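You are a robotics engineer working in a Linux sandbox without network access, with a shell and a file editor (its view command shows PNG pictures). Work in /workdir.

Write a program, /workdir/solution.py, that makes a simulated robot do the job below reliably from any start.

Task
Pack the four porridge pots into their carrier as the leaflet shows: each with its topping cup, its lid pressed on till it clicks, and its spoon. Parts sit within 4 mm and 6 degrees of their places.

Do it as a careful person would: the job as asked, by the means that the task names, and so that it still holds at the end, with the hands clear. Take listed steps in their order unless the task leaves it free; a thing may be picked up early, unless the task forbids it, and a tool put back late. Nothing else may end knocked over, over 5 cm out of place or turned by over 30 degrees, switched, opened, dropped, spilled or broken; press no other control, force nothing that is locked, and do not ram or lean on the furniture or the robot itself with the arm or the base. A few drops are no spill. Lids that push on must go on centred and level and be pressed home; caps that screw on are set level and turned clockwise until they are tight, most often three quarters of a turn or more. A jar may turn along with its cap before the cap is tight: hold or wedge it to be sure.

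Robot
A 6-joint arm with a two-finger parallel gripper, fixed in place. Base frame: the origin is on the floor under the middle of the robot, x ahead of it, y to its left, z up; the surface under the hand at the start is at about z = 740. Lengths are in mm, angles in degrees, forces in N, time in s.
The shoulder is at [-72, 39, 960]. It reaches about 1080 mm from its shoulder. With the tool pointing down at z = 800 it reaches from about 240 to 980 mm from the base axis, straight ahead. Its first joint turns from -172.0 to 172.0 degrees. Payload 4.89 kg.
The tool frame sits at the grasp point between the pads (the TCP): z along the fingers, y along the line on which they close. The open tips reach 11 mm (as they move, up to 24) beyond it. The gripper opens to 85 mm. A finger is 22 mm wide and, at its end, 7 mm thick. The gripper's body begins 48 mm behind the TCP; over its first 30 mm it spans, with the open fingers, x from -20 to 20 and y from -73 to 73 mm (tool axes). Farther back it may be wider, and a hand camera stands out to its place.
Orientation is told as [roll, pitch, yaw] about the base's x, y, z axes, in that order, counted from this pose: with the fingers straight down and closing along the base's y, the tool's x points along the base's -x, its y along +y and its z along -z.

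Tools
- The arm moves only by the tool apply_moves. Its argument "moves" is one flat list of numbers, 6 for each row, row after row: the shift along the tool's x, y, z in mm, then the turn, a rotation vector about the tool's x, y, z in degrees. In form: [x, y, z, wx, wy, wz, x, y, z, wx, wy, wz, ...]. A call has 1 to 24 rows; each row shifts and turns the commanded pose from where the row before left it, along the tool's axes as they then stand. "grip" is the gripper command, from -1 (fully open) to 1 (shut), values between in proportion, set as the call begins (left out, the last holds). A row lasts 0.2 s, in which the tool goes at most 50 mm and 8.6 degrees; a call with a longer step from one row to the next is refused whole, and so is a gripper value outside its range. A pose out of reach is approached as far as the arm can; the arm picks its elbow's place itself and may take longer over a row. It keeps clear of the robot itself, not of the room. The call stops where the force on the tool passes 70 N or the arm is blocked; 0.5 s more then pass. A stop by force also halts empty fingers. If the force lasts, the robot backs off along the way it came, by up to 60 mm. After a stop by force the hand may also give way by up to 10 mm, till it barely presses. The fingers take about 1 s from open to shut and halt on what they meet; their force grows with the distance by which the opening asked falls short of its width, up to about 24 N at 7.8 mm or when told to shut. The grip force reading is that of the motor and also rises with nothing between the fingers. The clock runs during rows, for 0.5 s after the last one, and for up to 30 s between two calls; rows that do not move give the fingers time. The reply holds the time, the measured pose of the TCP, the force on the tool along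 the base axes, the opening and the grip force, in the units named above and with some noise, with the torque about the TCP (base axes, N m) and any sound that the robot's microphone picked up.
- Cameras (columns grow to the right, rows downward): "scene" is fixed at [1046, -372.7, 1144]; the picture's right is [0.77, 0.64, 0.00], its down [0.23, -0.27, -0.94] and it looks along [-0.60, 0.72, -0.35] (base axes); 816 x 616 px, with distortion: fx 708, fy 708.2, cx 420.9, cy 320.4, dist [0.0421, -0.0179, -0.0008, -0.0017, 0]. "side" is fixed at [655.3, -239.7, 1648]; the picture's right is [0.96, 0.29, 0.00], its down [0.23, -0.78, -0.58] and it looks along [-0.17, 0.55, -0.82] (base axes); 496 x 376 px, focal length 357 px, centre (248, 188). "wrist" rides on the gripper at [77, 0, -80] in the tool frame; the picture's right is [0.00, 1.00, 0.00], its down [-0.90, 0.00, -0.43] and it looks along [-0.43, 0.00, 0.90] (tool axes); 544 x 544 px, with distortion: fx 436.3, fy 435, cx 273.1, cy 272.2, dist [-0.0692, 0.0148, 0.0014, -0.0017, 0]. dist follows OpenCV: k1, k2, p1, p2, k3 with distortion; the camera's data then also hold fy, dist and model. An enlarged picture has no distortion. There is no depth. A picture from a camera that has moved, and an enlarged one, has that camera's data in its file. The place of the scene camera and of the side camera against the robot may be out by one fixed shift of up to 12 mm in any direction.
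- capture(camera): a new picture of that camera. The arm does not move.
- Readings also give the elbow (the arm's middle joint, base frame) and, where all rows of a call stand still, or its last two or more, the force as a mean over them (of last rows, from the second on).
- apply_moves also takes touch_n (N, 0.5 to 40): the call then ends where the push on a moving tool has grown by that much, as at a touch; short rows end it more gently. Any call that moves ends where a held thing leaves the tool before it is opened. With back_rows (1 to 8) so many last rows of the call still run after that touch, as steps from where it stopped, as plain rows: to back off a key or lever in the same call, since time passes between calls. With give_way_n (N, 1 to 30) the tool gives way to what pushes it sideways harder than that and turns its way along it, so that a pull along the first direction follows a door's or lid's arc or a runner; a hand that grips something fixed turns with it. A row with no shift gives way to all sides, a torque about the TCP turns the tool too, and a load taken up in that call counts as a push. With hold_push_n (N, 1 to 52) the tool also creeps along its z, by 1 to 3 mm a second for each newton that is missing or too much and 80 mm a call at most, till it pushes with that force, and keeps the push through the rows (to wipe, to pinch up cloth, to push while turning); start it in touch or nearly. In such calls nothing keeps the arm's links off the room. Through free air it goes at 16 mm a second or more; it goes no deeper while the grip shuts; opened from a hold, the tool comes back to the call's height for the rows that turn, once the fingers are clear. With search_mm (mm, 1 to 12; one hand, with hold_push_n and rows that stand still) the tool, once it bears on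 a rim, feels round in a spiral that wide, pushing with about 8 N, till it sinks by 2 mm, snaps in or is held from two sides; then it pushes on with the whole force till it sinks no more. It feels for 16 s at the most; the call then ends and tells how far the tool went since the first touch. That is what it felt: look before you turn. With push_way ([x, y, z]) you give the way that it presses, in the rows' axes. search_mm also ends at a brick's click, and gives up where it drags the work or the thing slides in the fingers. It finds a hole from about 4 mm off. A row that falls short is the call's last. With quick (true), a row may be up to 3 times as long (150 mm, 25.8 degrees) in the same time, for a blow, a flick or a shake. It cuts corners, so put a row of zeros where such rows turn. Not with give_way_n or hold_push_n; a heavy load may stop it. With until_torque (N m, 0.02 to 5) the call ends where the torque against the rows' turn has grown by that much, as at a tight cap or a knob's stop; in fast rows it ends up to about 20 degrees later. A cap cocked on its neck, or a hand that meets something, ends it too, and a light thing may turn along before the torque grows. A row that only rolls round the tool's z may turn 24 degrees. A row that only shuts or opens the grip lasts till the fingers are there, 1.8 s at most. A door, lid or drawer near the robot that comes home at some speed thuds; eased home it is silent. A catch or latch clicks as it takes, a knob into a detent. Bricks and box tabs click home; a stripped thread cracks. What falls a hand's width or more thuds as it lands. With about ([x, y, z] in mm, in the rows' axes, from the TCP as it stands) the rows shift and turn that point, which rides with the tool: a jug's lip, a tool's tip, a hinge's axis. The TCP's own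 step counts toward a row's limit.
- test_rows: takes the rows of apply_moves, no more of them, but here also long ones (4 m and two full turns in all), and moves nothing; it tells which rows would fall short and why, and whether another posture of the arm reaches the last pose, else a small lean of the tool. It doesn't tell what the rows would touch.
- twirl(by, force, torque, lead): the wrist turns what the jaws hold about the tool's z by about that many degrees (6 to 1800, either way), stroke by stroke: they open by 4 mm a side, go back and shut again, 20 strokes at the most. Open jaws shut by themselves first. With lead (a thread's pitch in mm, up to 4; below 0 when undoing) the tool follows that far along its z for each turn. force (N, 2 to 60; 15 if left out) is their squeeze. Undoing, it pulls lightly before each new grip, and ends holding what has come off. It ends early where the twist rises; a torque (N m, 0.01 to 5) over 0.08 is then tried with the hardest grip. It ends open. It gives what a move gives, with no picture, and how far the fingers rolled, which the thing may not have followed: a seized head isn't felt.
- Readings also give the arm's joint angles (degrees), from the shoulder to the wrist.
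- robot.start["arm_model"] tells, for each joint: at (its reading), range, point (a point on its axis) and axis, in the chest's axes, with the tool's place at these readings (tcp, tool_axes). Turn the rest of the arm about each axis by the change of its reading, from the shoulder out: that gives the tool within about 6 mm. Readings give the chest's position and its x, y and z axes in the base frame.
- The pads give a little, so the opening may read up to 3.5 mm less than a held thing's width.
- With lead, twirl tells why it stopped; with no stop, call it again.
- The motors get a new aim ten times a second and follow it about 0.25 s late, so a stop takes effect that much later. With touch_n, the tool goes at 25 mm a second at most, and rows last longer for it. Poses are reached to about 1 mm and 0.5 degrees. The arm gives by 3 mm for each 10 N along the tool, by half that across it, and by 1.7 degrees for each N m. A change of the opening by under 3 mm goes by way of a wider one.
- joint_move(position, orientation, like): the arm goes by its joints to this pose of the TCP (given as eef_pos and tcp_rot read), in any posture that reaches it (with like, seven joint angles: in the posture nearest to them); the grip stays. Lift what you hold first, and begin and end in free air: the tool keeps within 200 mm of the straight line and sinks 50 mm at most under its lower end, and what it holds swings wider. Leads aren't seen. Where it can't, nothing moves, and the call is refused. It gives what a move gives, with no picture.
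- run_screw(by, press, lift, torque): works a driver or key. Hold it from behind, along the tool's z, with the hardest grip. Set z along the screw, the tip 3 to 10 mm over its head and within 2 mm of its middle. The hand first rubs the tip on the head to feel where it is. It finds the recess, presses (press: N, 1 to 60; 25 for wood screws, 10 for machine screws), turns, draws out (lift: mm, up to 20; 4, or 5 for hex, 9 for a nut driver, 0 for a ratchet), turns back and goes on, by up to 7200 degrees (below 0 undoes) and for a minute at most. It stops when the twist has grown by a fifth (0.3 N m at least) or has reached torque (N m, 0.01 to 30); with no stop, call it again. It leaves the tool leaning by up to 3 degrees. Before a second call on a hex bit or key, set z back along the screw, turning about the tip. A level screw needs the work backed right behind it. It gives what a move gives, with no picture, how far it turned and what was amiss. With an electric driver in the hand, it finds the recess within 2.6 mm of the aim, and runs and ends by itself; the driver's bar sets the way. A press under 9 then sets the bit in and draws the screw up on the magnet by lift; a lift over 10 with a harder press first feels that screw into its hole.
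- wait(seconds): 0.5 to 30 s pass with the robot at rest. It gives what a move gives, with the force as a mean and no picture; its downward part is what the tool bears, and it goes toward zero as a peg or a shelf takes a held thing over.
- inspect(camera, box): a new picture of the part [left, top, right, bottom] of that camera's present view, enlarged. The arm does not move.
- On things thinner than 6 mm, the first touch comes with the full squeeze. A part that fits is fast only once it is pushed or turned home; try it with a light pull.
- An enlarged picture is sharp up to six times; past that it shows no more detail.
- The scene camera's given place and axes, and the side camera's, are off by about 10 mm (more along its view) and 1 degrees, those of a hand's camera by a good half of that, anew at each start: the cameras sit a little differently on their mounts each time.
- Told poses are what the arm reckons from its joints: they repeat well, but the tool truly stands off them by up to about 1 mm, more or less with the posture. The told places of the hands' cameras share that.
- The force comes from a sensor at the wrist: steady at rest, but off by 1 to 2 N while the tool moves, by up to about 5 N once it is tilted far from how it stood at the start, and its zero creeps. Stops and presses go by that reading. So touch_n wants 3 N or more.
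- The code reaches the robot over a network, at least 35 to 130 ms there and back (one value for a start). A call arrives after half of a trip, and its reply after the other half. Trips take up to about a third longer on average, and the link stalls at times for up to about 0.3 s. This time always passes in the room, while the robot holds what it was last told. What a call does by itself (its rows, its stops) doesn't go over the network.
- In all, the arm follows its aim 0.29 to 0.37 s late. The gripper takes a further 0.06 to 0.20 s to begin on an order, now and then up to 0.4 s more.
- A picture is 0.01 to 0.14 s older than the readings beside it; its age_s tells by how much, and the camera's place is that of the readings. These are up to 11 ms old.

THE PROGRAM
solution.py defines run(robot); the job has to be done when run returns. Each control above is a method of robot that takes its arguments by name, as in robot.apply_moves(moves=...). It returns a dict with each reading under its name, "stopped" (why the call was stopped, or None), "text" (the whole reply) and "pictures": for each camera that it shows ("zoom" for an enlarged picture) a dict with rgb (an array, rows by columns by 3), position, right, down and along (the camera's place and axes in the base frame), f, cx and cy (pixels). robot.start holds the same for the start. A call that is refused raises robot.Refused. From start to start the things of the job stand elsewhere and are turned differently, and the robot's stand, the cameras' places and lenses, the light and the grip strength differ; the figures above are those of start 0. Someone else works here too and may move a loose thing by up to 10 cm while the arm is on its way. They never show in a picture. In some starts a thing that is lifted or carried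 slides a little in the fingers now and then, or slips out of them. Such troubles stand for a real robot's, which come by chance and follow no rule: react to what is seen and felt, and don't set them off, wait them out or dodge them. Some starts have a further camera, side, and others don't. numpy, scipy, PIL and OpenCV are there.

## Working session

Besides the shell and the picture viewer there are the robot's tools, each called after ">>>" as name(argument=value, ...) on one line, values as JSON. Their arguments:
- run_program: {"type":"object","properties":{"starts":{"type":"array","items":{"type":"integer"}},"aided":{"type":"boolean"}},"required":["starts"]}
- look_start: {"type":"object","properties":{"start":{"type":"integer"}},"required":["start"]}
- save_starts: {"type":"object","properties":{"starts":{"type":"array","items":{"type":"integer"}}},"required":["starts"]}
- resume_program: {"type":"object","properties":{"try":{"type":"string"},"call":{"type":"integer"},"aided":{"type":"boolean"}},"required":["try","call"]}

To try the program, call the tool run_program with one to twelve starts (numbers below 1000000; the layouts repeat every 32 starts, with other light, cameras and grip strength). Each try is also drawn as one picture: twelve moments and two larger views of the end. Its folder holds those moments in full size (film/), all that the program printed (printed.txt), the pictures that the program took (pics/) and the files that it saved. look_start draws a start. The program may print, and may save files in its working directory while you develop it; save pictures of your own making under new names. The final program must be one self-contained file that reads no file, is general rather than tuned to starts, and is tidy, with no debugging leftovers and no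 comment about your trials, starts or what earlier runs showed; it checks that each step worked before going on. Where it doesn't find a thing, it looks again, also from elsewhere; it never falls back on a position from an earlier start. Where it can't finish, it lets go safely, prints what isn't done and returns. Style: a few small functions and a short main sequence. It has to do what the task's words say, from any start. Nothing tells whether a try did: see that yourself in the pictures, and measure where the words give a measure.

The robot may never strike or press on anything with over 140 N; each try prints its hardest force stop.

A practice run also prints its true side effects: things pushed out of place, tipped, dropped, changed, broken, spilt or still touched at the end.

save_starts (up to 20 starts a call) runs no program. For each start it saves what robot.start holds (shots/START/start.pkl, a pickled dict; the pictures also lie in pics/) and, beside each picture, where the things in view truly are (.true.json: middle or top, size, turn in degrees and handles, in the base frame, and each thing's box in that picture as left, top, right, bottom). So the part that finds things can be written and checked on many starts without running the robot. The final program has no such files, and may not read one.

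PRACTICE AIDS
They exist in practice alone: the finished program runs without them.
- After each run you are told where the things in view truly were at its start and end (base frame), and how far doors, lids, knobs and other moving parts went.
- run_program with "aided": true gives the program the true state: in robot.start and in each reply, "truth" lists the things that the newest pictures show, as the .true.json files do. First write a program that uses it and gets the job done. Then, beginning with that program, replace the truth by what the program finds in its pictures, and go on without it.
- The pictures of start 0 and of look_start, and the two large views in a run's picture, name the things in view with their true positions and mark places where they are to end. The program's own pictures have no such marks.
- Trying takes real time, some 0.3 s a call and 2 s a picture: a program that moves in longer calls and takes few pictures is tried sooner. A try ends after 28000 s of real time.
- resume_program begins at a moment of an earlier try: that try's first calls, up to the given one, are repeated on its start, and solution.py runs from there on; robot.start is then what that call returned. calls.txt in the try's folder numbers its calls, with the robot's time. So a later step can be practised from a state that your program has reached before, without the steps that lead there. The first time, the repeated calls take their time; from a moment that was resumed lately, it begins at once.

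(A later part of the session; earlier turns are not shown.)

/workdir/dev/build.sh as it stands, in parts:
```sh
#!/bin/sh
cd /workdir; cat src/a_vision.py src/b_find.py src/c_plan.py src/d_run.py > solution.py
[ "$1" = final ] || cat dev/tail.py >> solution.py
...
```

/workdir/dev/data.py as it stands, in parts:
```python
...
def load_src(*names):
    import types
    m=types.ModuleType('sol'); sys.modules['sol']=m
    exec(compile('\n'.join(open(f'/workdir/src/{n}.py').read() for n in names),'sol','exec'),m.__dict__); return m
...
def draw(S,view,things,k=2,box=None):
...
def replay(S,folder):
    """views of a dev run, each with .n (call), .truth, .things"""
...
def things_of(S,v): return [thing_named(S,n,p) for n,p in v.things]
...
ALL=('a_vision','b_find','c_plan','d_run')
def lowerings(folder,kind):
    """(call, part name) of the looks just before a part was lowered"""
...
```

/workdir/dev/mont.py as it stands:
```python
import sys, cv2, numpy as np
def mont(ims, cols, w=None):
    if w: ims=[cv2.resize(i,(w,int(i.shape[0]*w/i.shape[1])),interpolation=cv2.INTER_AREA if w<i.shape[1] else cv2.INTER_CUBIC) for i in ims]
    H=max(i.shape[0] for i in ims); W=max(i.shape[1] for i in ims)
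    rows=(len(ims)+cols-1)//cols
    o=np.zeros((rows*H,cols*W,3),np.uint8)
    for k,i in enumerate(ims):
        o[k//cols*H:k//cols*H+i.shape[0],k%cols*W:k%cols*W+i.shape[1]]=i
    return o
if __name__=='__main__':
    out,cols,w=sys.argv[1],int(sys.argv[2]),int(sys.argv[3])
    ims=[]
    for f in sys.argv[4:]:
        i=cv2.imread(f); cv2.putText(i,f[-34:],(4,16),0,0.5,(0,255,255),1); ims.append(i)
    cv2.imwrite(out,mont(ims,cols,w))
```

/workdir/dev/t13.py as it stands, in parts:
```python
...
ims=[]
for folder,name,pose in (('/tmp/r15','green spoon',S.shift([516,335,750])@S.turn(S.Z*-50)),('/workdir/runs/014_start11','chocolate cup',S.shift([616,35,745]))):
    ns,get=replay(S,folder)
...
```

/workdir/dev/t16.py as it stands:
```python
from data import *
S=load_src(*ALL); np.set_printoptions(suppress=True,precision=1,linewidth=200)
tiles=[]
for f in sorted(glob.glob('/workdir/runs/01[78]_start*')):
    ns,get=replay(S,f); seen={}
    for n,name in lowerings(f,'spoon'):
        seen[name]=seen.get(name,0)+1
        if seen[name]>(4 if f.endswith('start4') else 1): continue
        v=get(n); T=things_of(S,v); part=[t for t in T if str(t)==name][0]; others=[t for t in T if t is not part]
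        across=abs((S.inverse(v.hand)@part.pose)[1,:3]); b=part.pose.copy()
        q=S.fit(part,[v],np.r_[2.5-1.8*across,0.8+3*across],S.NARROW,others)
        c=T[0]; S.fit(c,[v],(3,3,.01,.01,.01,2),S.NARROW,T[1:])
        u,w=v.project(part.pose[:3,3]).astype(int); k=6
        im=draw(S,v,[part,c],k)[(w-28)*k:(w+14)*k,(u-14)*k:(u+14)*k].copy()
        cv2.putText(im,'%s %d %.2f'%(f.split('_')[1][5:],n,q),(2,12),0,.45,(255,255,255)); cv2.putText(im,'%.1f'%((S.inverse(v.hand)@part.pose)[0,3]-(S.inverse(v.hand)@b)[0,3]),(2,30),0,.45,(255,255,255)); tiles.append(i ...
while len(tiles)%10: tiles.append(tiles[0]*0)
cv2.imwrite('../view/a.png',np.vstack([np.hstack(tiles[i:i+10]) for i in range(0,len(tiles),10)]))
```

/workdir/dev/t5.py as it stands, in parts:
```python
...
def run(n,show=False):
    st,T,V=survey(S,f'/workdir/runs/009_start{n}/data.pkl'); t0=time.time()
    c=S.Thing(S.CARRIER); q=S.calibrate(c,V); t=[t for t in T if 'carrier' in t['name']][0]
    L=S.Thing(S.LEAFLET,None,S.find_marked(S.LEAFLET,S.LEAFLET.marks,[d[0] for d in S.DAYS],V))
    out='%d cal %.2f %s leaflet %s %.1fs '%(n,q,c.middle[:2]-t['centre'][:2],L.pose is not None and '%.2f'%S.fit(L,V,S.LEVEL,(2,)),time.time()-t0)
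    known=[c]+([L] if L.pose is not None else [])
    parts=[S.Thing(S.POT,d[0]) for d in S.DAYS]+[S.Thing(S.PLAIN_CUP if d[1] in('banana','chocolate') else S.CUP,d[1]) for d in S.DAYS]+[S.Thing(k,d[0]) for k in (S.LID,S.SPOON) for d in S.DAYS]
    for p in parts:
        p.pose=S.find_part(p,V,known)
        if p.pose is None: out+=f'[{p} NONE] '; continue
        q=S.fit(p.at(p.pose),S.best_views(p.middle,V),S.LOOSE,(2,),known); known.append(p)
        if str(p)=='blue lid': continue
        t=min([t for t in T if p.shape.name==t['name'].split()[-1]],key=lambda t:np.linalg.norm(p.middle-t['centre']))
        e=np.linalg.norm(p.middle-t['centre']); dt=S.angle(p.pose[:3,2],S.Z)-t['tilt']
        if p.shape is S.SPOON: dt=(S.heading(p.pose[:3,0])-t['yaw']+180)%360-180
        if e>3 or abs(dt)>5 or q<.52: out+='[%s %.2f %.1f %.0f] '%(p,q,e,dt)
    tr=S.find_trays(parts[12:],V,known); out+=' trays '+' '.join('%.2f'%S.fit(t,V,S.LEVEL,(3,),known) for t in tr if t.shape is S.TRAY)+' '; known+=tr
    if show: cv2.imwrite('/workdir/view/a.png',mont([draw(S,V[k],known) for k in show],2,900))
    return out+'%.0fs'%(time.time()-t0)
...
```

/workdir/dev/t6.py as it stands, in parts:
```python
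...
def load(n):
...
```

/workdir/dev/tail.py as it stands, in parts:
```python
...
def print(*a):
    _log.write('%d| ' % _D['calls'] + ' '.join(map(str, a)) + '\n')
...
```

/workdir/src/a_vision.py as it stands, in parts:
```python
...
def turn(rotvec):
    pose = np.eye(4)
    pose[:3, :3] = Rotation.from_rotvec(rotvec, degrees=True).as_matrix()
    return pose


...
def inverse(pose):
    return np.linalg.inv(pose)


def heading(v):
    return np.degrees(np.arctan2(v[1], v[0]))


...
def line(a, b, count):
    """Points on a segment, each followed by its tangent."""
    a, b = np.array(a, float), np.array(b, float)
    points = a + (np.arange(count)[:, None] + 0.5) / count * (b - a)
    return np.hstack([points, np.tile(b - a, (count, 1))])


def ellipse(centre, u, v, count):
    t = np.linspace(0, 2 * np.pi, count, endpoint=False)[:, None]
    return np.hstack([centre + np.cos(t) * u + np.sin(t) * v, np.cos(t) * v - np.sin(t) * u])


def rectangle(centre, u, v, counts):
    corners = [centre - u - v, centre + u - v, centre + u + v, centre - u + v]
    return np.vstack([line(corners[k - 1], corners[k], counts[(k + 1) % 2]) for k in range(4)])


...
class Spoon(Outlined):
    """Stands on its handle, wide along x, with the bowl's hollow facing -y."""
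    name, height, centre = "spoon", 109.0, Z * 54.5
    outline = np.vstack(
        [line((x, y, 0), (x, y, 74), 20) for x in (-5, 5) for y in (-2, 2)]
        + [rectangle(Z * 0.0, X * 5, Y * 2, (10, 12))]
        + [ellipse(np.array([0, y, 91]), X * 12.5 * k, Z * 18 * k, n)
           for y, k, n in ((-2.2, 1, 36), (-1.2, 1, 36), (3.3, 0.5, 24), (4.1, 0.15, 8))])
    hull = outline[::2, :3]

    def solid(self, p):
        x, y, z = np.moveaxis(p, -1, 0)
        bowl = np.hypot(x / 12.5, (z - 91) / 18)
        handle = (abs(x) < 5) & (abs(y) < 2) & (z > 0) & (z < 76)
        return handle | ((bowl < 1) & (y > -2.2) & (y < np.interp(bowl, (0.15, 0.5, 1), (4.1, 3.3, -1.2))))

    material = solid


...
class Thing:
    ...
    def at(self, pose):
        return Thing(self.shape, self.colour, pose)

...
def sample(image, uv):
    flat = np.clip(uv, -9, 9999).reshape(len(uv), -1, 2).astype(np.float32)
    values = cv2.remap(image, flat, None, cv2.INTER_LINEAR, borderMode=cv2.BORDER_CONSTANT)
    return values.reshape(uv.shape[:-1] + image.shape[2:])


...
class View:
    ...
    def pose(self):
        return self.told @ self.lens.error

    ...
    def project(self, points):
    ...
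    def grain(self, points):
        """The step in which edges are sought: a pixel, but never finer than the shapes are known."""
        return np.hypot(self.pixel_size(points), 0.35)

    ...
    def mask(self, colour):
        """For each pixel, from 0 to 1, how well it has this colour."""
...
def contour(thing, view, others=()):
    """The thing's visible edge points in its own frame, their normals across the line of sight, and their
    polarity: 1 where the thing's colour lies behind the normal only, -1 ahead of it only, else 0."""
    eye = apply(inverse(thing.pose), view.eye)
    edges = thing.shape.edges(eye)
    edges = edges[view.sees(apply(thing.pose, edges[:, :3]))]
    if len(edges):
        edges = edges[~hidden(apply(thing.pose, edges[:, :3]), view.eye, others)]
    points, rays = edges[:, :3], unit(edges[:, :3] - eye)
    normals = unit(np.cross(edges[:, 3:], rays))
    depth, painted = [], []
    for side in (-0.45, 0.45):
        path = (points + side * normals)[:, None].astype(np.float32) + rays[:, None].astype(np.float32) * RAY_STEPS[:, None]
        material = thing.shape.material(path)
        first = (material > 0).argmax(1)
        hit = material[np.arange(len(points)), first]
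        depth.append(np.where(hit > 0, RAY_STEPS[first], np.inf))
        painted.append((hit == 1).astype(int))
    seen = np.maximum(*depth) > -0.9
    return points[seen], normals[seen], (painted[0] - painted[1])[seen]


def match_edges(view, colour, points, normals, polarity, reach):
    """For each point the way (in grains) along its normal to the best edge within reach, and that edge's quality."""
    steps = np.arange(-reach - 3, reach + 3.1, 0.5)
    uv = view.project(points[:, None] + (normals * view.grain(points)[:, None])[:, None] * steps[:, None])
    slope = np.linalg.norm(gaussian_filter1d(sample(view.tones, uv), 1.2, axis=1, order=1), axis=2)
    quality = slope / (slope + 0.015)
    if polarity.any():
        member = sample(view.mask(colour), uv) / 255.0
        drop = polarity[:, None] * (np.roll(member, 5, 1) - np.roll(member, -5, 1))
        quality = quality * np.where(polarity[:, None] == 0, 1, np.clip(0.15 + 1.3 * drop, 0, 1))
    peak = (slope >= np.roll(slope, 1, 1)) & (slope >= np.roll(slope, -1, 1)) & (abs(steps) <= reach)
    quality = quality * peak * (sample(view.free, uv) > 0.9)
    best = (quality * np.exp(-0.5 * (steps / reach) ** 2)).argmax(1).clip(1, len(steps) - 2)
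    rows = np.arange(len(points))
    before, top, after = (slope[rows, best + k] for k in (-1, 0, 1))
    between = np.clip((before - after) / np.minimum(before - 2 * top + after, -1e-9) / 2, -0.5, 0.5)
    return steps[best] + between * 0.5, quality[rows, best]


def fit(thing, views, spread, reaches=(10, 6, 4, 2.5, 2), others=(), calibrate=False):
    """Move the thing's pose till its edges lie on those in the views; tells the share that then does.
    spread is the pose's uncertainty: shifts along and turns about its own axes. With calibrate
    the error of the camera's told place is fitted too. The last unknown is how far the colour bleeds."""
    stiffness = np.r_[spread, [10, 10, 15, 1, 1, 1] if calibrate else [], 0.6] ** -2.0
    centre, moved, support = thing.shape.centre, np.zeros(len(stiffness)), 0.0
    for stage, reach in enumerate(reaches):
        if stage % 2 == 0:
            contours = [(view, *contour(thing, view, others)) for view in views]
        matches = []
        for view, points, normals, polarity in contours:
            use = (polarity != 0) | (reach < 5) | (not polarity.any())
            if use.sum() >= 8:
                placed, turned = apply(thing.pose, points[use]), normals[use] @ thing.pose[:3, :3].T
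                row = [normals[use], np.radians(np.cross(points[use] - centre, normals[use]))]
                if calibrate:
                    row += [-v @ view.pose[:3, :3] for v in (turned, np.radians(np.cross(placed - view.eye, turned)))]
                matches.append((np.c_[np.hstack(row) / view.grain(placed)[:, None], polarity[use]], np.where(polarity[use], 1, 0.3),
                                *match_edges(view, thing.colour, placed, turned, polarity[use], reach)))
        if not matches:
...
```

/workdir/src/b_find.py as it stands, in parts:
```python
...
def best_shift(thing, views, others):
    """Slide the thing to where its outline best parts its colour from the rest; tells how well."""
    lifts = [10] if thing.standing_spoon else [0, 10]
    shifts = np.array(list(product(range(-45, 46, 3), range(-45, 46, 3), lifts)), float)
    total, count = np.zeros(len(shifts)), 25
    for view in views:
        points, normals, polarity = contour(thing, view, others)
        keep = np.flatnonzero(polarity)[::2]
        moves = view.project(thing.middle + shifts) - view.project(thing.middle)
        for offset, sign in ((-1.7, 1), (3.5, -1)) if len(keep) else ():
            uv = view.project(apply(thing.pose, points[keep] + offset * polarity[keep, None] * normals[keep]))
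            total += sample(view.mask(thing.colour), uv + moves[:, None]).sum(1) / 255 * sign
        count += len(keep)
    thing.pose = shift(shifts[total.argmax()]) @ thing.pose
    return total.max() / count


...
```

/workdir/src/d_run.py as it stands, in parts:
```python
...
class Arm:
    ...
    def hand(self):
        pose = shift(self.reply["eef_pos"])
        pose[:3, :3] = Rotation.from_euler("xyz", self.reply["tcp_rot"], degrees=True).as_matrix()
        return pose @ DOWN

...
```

View /workdir/view/a.png

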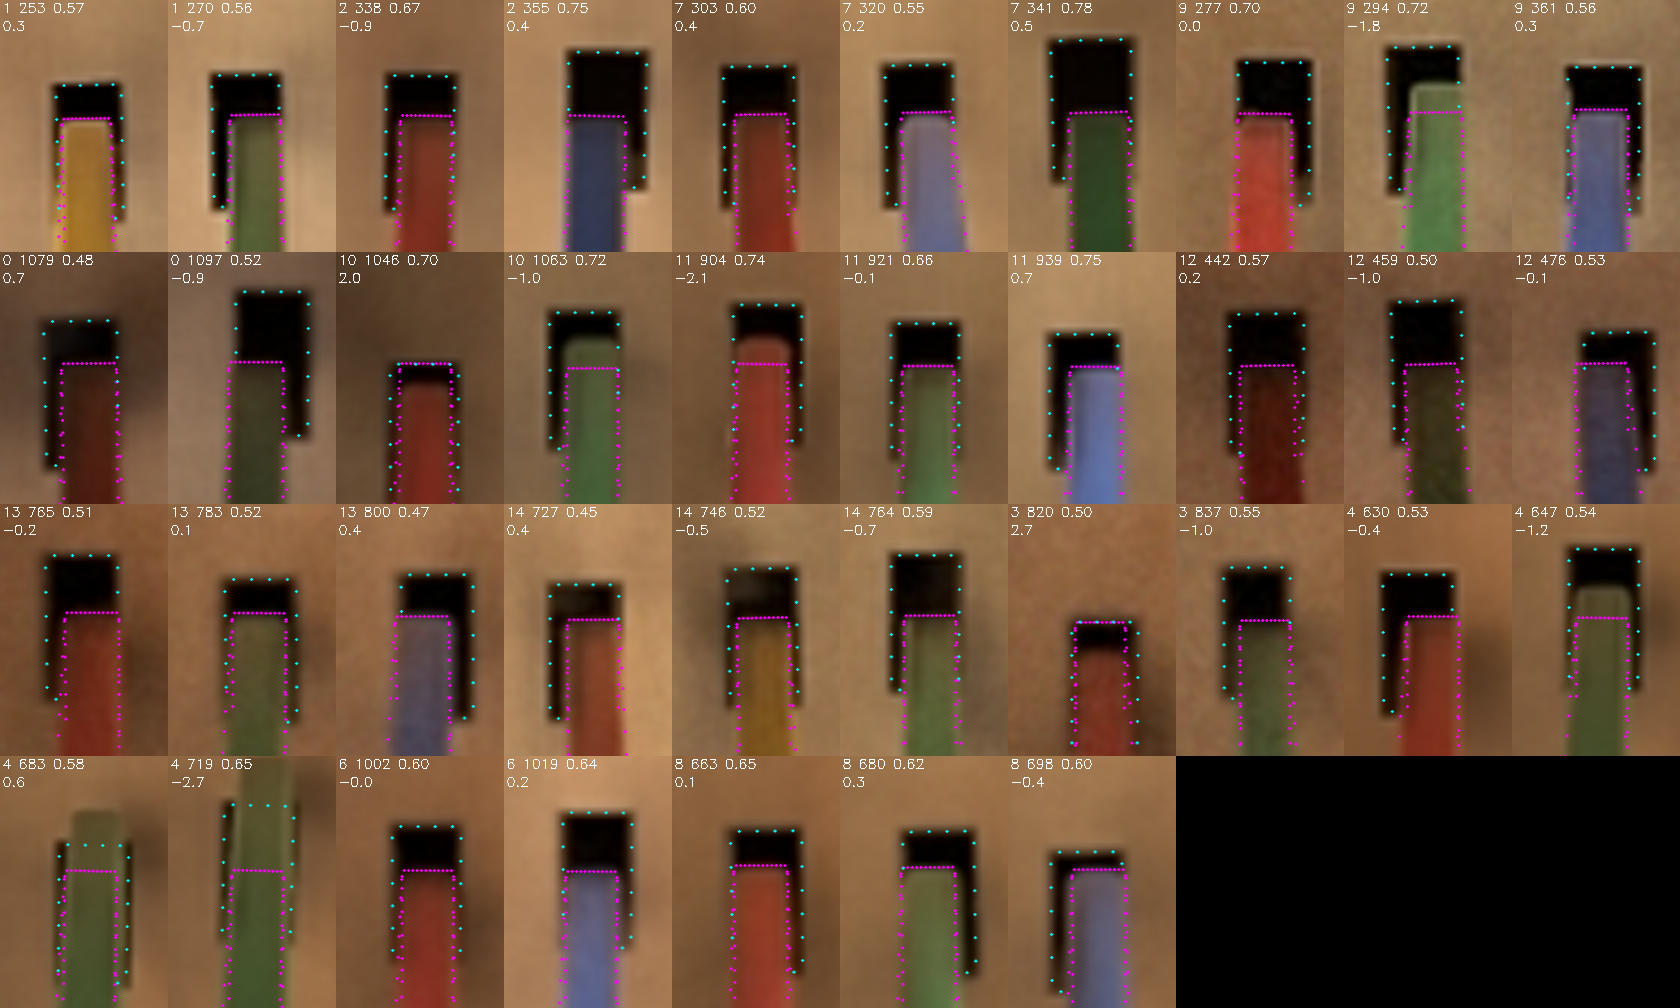

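```bash
cd /workdir && python3 - <<'E'
s=open('src/a_vision.py').read()
a=s.index("def match_edges("); b=s.index("def fit(")
s=s[:a]+'''def match_edges(view, colour, points, normals, polarity, reach):
    """For each point the way (in grains) along its normal to the best edge within reach, and that edge's quality.
    The thing's colour counts as going on under a sheen, up to the first edge."""
    steps = np.arange(-reach - 9, reach + 3.1, 0.5)
    uv = view.project(points[:, None] + (normals * view.grain(points)[:, None])[:, None] * steps[:, None])
    slope = np.linalg.norm(gaussian_filter1d(sample(view.tones, uv), 1.2, axis=1, order=1), axis=2)
    quality = slope / (slope + 0.015)
    if polarity.any():
        member, crossed = sample(view.mask(colour), uv) / 255.0, np.cumsum(np.clip(slope - 0.012, 0, 0.1), 1) / 0.15
        carried = np.maximum.accumulate(member * np.exp(crossed), 1) / np.exp(crossed)
        drop = np.roll(carried, 4, 1) - np.roll(carried, -5, 1)
        quality = quality * np.where(polarity[:, None], np.clip(0.15 + 1.3 * drop, 0, 1), 1)
    peak = (slope >= np.roll(slope, 1, 1)) & (slope >= np.roll(slope, -1, 1)) & (abs(steps) <= reach)
    quality = quality * peak * (sample(view.free, uv) > 0.9)
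    best = (quality * np.exp(-0.5 * (steps / reach) ** 2)).argmax(1).clip(1, len(steps) - 2)
    rows = np.arange(len(points))
    before, top, after = (slope[rows, best + k] for k in (-1, 0, 1))
    between = np.clip((before - after) / np.minimum(before - 2 * top + after, -1e-9) / 2, -0.5, 0.5)
    return steps[best] + between * 0.5, quality[rows, best]


'''+s[b:]
s=s.replace('''    """The thing's visible edge points in its own frame, their normals across the line of sight, and their
    polarity: 1 where the thing's colour lies behind the normal only, -1 ahead of it only, else 0."""''','''    """The thing's visible edge points in its own frame, their normals across the line of sight, and their
    polarity: whether the thing's colour ends there, going along the normal."""''')
s=s.replace("        painted.append((hit == 1).astype(int))\n","        painted.append(hit == 1)\n")
s=s.replace("    return points[seen], normals[seen], (painted[0] - painted[1])[seen]\n","    normals[painted[1]] *= -1\n    return points[seen], normals[seen], (painted[0] != painted[1])[seen]\n")
s=s.replace("use = (polarity != 0) | (reach < 5)","use = polarity | (reach < 5)")
open('src/a_vision.py','w').write(s)
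s=open('src/b_find.py').read()
s=s.replace("offset * polarity[keep, None] * normals[keep]","offset * normals[keep]")
open('src/b_find.py','w').write(s)
E
cd dev && python3 t16.py && cp ../view/a.png ../view/b.png && sed 's/v=get(n);/n=max(k for k in ns if k<n); v=get(n);/; s/S.NARROW,others/S.WIDE,others/' t16.py > t17.py && python3 t17.py && python3 -c "
import cv2,numpy as np
cv2.imwrite('../view/a.png',np.vstack([cv2.imread('../view/b.png'),cv2.imread('../view/a.png')]))"
```

```text
(no output)
```

View /workdir/view/a.png

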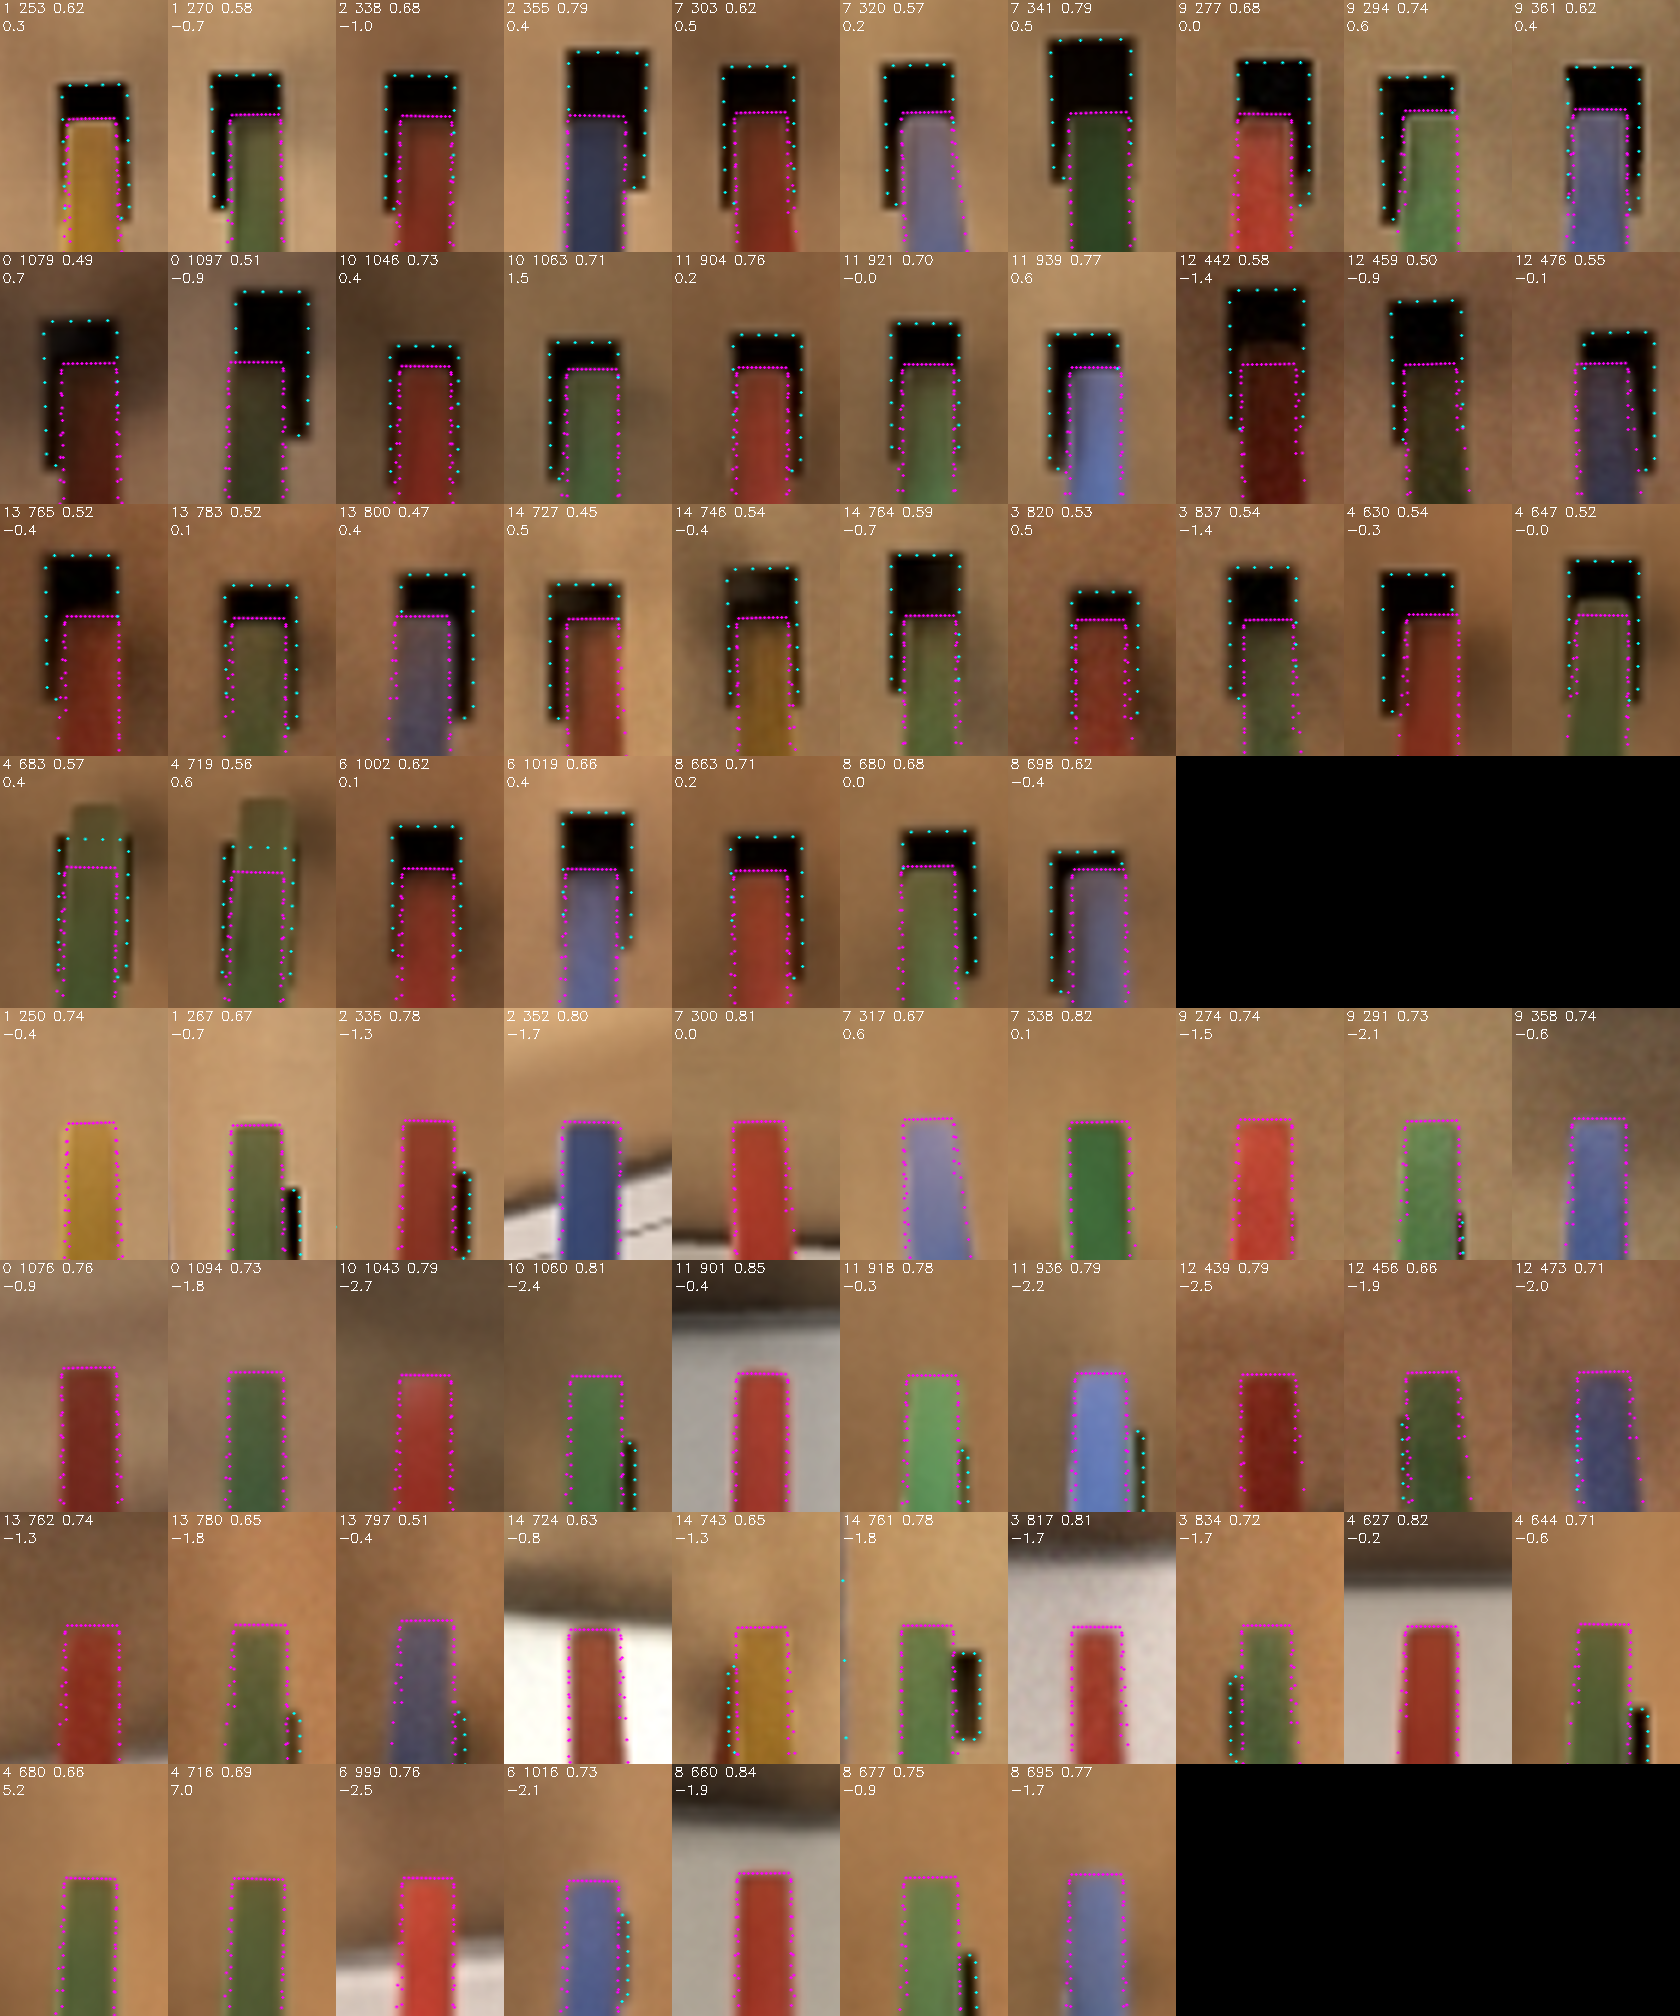

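```bash
cd /workdir/dev && cat > t18.py <<'E'
from data import *
S=load_src(*ALL); np.set_printoptions(suppress=True,precision=2,linewidth=200)
for kind in sys.argv[1:]:
  R=[]
  for f in sorted(glob.glob('/workdir/runs/01[78]_start*')):
    ns,get=replay(S,f); seen=set()
    for n,name in lowerings(f,kind):
        if name in seen or name=='blue lid': continue
        seen.add(name); n=max(k for k in ns if k<n)
        v=get(n); T=things_of(S,v); part=[t for t in T if str(t)==name][0]; others=[t for t in T if t is not part]
        across=abs((S.inverse(v.hand)@part.pose)[1,:3]); b=part.at(part.pose)
        q=S.fit(part,[v],np.r_[2.5-1.8*across,0.8+3*across],S.WIDE,others)
        c=T[0]; S.fit(c,[v],(3,3,.01,.01,.01,2),S.NARROW,T[1:])
        tc=[t for t in v.truth if 'carrier' in t['name']]; tp=[t for t in v.truth if t['name'].endswith(kind)]
        if not tc or not tp: continue
        tp=min(tp,key=lambda t:np.linalg.norm(part.middle-t['centre']))
        if np.linalg.norm(part.middle-tp['centre'])>9: continue
        ec=(c.middle-tc[0]['centre'])*[1,1,0]; Rm=S.turn(S.Z*S.heading(v.hand[:3,0]))[:3,:3]
        foot=np.array(tp['centre'])-part.shape.centre
        R.append([*((b.pose[:3,3]-foot-ec)@Rm),*((part.pose[:3,3]-foot-ec)@Rm),tp['tilt'],b.tilt,part.tilt,q])
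  R=np.array(R); k=R[:,6]<(0.6 if kind=='spoon' else 2)
  print(kind,len(R),k.sum(),'\n mean',R[k].mean(0),'\n sd  ',R[k].std(0),'\n max ',abs(R[k]).max(0), 'minq',R[:,-1].min())
E
python3 t18.py spoon pot cup lid
```

```text
spoon 35 24 
 mean [-0.25 -0.66  0.19 -1.53 -0.44  0.17  0.    0.21  0.85  0.73] 
 sd   [0.82 0.77 0.35 0.63 0.61 0.62 0.   0.1  0.5  0.07] 
 max  [2.19 2.08 0.84 2.6  1.79 1.31 0.   0.46 1.83 0.84] minq 0.5135767473579708
pot 55 54 
 mean [0.1  0.05 0.14 0.01 0.05 0.28 0.11 0.24 0.3  0.78] 
 sd   [0.7  0.79 0.5  0.45 0.43 0.34 0.31 0.11 0.16 0.03] 
 max  [1.85 1.7  2.01 1.37 1.22 0.96 1.   0.52 0.8  0.83] minq 0.7038054682354581
cup 55 49 
 mean [-0.22  0.42  0.12 -0.05  0.27  0.28  0.53  0.32  0.52  0.73] 
 sd   [0.68 0.86 0.38 0.54 0.46 0.48 0.5  0.15 0.27 0.08] 
 max  [1.86 2.19 0.77 1.44 1.31 1.37 1.   0.69 1.18 0.82] minq 0.46795281647484016
lid 41 40 
 mean [ 0.08  0.27 -0.3   0.14  0.13 -0.28  0.62  0.31  0.48  0.76] 
 sd   [0.56 0.73 0.33 0.51 0.47 0.32 0.48 0.17 0.28 0.03] 
 max  [1.11 1.81 0.91 1.27 1.26 1.06 1.   0.71 1.37 0.81] minq 0.6692086109085105
```

```bash
cd /workdir/dev && cat > t19.py <<'E'
from data import *
S=load_src(*ALL); np.set_printoptions(suppress=True,precision=2,linewidth=200)
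ns,get=replay(S,'/workdir/runs/018_start4'); tiles=[]
for n in (848,852,858,860):
    v=get(n); T=things_of(S,get(ns[ns.index(n)+1]) if n<853 else get(864)); sp=[t for t in T if str(t)=='green spoon']
    if n==848: sp=[t for t in things_of(S,v) if str(t)=='green spoon']
    if not sp: sp=[t for t in things_of(S,get(ns[-1])) if str(t)=='green spoon']
    sp=sp[0]
    if n==852: sp=[t for t in things_of(S,v) if str(t)=='green spoon'][0]
    u,w=v.project(sp.pose[:3,3]).astype(int); k=8
    tiles.append(np.vstack([draw(S,v,x,k)[(w-25)*k:(w+25)*k,(u-25)*k:(u+25)*k] for x in ([],[sp])]))
cv2.imwrite('../view/a.png',np.hstack(tiles))
E
python3 t19.py; python3 - <<'E'
import json,glob
t=json.load(open(glob.glob('/workdir/shots/4/pics/*wrist*.true.json')[0]))
print([x for x in (t if isinstance(t,list) else t['things']) if 'spoon' in x['name']][:1])
E
```

```text
[{'name': 'porridge spoon', 'centre': [213.0, 535.0, 804.0], 'size': [25.0, 6.0, 109.0], 'yaw': -45.0, 'tilt': 0, 'foot_top_z': [750.0, 859.0], 'box': [395, 134, 451, 171]}]
```

View /workdir/view/a.png

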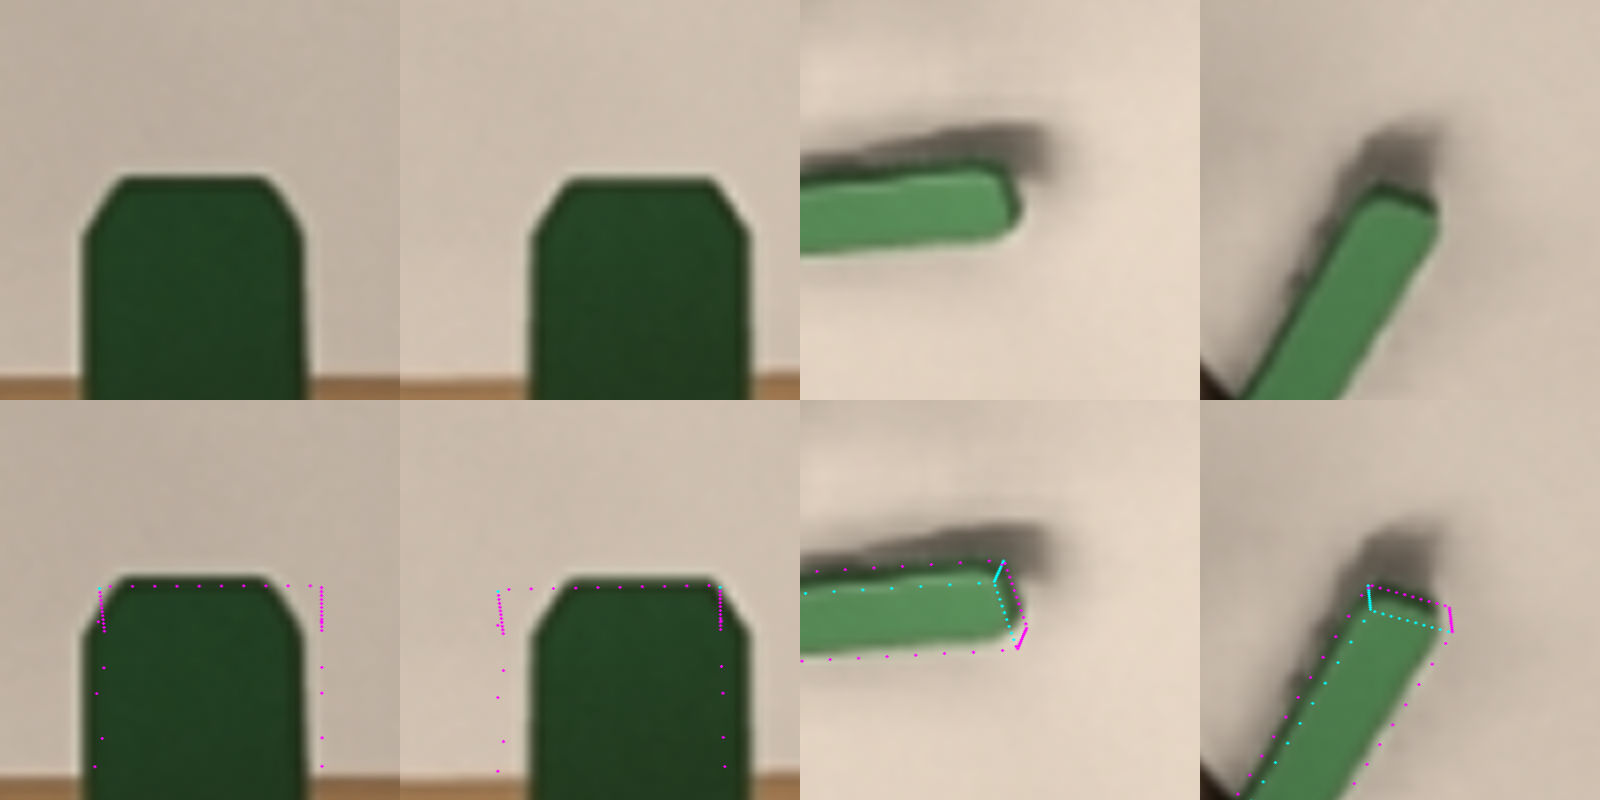

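```bash
cd /workdir && python3 - <<'E'
s=open('src/a_vision.py').read()
a=s.index("        [line((x, y, 0), (x, y, 74), 20)"); b=s.index("        + [ellipse(np.array([0, y, 91])")
s=s[:a]+'''        [line((x, y, 3), (x, y, 74), 20) for x in (-5, 5) for y in (-2, 2)]
        + [line((x, -2, 3), (x, 2, 3), 12) for x in (-5, 5)] + [rectangle(Z * 0.0, X * 3.3, Y * 2, (8, 2))]
'''+s[b:]
s=s.replace("handle = (abs(x) < 5) & (abs(y) < 2)","handle = (abs(x) < np.minimum(3.3 + 0.57 * z, 5)) & (abs(y) < 2)")
s=s.replace('"""Stands on its handle, wide along x, with the bowl\'s hollow facing -y."""','"""Stands on the chamfered end of its handle, wide along x, with the bowl\'s hollow facing -y."""')
open('src/a_vision.py','w').write(s)
E
cd dev; python3 t18.py spoon; awk -F'|' '($1>=29 && $1<=62) || ($1>=306 && $1<=312)' ../runs/018_start12/log.txt | grep -v spot | cut -c1-150; python3 mont.py ../view/a.png 3 540 ../runs/018_start12/o03[68].jpg ../runs/018_start12/o04[0-5].jpg ../runs/018_start12/o308.jpg ../runs/018_start12/o310.jpg
```

```text
spoon 35 24 
 mean [-0.25 -0.66  0.19 -0.34 -0.42  0.07  0.    0.21  0.52  0.73] 
 sd   [0.82 0.77 0.35 0.63 0.6  0.57 0.   0.1  0.36 0.07] 
 max  [2.19 2.07 0.84 1.42 1.81 1.49 0.   0.46 1.4  0.83] minq 0.5163376901221743
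29|    fit None carrier 14 0.95 by [ 0. -0. -0.] 0.1 ERR [ 0.2 -0.9  0.5] tilt 0/0
29|    fit None tray 14 0.74 by [ 2.9  1.2 -0. ] 0.6 
29|    fit None tray 14 0.38 by [ 1.3  1.  -0. ] 0.7 
29|    fit None tray 14 0.47 by [ 1.8 -1.4  0. ] 1.2 
29|    fit None tray 14 0.78 by [ 0.2  3.  -0. ] 1.1 
29|    fit None tray 14 0.53 by [ 1.   0.5 -0. ] 1.5 
29|    fit None tray 14 0.81 by [ 0.5  4.6 -0. ] 1.4 
29|    fit None tray 14 0.80 by [-2.9  3.4  0. ] 1.9 
29|    fit None tray 14 0.34 by [ 1.  -5.1 -0. ] 2.1 
29| survey lens [-4.7 -0.8 -0.3] fixtures l t t t t t h h h h cpu 63.6
29| plan red pot lean 35 w 57 slant 34/35 roll -37/-13 stretch 784/654 to carrier tilt 0 cpu 0.1
32|    fit red pot 2 0.73 by [-0.3 -0.8  1. ] 0.7 ERR [ 0.9 -1.5  0.8] tilt 0/0
32|    fit red pot 1 0.76 by [ 0. -0.  0.] 0.0 ERR [ 1.  -1.5  0.9] tilt 0/0
32| examine red pot 1.5 cpu 0.1
33|    mv {'touch_n': 5} [554.2, 865.9, 820.6] F [2.0, 1.6, 0.3] w 72.4
34|    fit red pot 3 0.74 by [ 0.1 -0.5  0.5] 0.1 ERR [ 1.  -1.6  1.1] tilt 0/0
34|    fit red pot 1 0.71 by [ 0.1  0.2 -0. ] 0.1 ERR [ 1.1 -1.5  1. ] tilt 0/0
34| examine red pot 0.7 cpu 0.1
35|    mv {'grip': 1.0} [554.0, 866.0, 821.3] F [1.8, 1.7, 3.7] w 56.4
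38|    fit red pot 1 0.81 by [ 1.6 -0.1  0.2] 0.2 ERR [ 0.3 -0.7  0.3] tilt 0/0
38|    fit None carrier 1 0.38 by [-0.   0.3  0. ] 0.0 ERR [ 0.2 -0.6  0.5] tilt 0/0
50| SETBACK the carrier wasn't found
50| Setback: the carrier wasn't found.
52|    fit red pot 1 0.81 by [-0.9 -0.8 -0.4] 0.0 ERR [-0.1 -1.4  0.9] tilt 0/0
54|    mv {'touch_n': 5} [555.0, 866.5, 847.7] F [1.3, 1.8, 0.1] w 56.4
55|    fit red pot 1 0.82 by [ 0.2 -0.1  0.4] 0.1 ERR [ 0.3 -1.9  0.7] tilt 0/0
56|    mv {'touch_n': 5} [554.3, 866.2, 844.1] F [0.9, 1.4, -1.0] w 56.4
57|    mv {'touch_n': 4} [554.3, 866.8, 821.3] F [0.8, 1.3, 1.6] w 56.4
58| lower True off [0.3 0.1 0.7] cpu 0.1
59|    mv {'grip': -0.59} [554.4, 866.7, 821.2] F [1.8, 1.5, 0.6] w 67.7
60| SETBACK there is no free way
60| SETBACK there is no free way
60| SETBACK there is no free way
306|    fit None carrier 1 0.60 by [-0.1  0.2  0. ] 0.1 ERR [ 0.2 -1.1  0.5] tilt 0/0
306|    fit red pot 1 0.60 by [-0.  -0.4  0. ] 0.0 ERR [ 0.4 -1.6  0.2] tilt 0/0
306|    fit hazelnut cup 1 0.00 by [0. 0. 0.] 0.0 ERR [ 0.5 -0.7  0.4] tilt 0/0
306|    fit red lid 1 0.66 by [-0.2 -0.3  0. ] 0.3 ERR [ 0.3 -1.5  0.3] tilt 0/0
306| confirm red lid True off [-0.1 -0.1  0. ] tilt 0.1 cpu 0.1
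306| SETBACK the yellow lid can't be reached
306| Setback: the yellow lid can't be reached.
308| SETBACK there is no free way
308| SETBACK there is no free way
308| plan yellow lid lean 12 w 58 slant 12/12 roll -67/-4 stretch 786/660 to pot tilt 0 cpu 0.2
310|    fit yellow lid 2 0.85 by [ 1.8  1.3 -4.7] 1.0 ERR [ 0.8 -0.8 -0.2] tilt 1/0
310|    fit yellow lid 1 0.76 by [ 0.1 -0.1  0.2] 0.1 ERR [ 0.9 -0.8 -0. ] tilt 1/0
310| examine yellow lid 5.6 cpu 0.1
310| SETBACK the yellow lid can't be reached
310| Setback: the yellow lid can't be reached.
312| SETBACK there is no free way
312| SETBACK there is no free way
312| plan yellow lid lean 12 w 58 slant 12/12 roll -67/-4 stretch 786/660 to pot tilt 0 cpu 0.2
```

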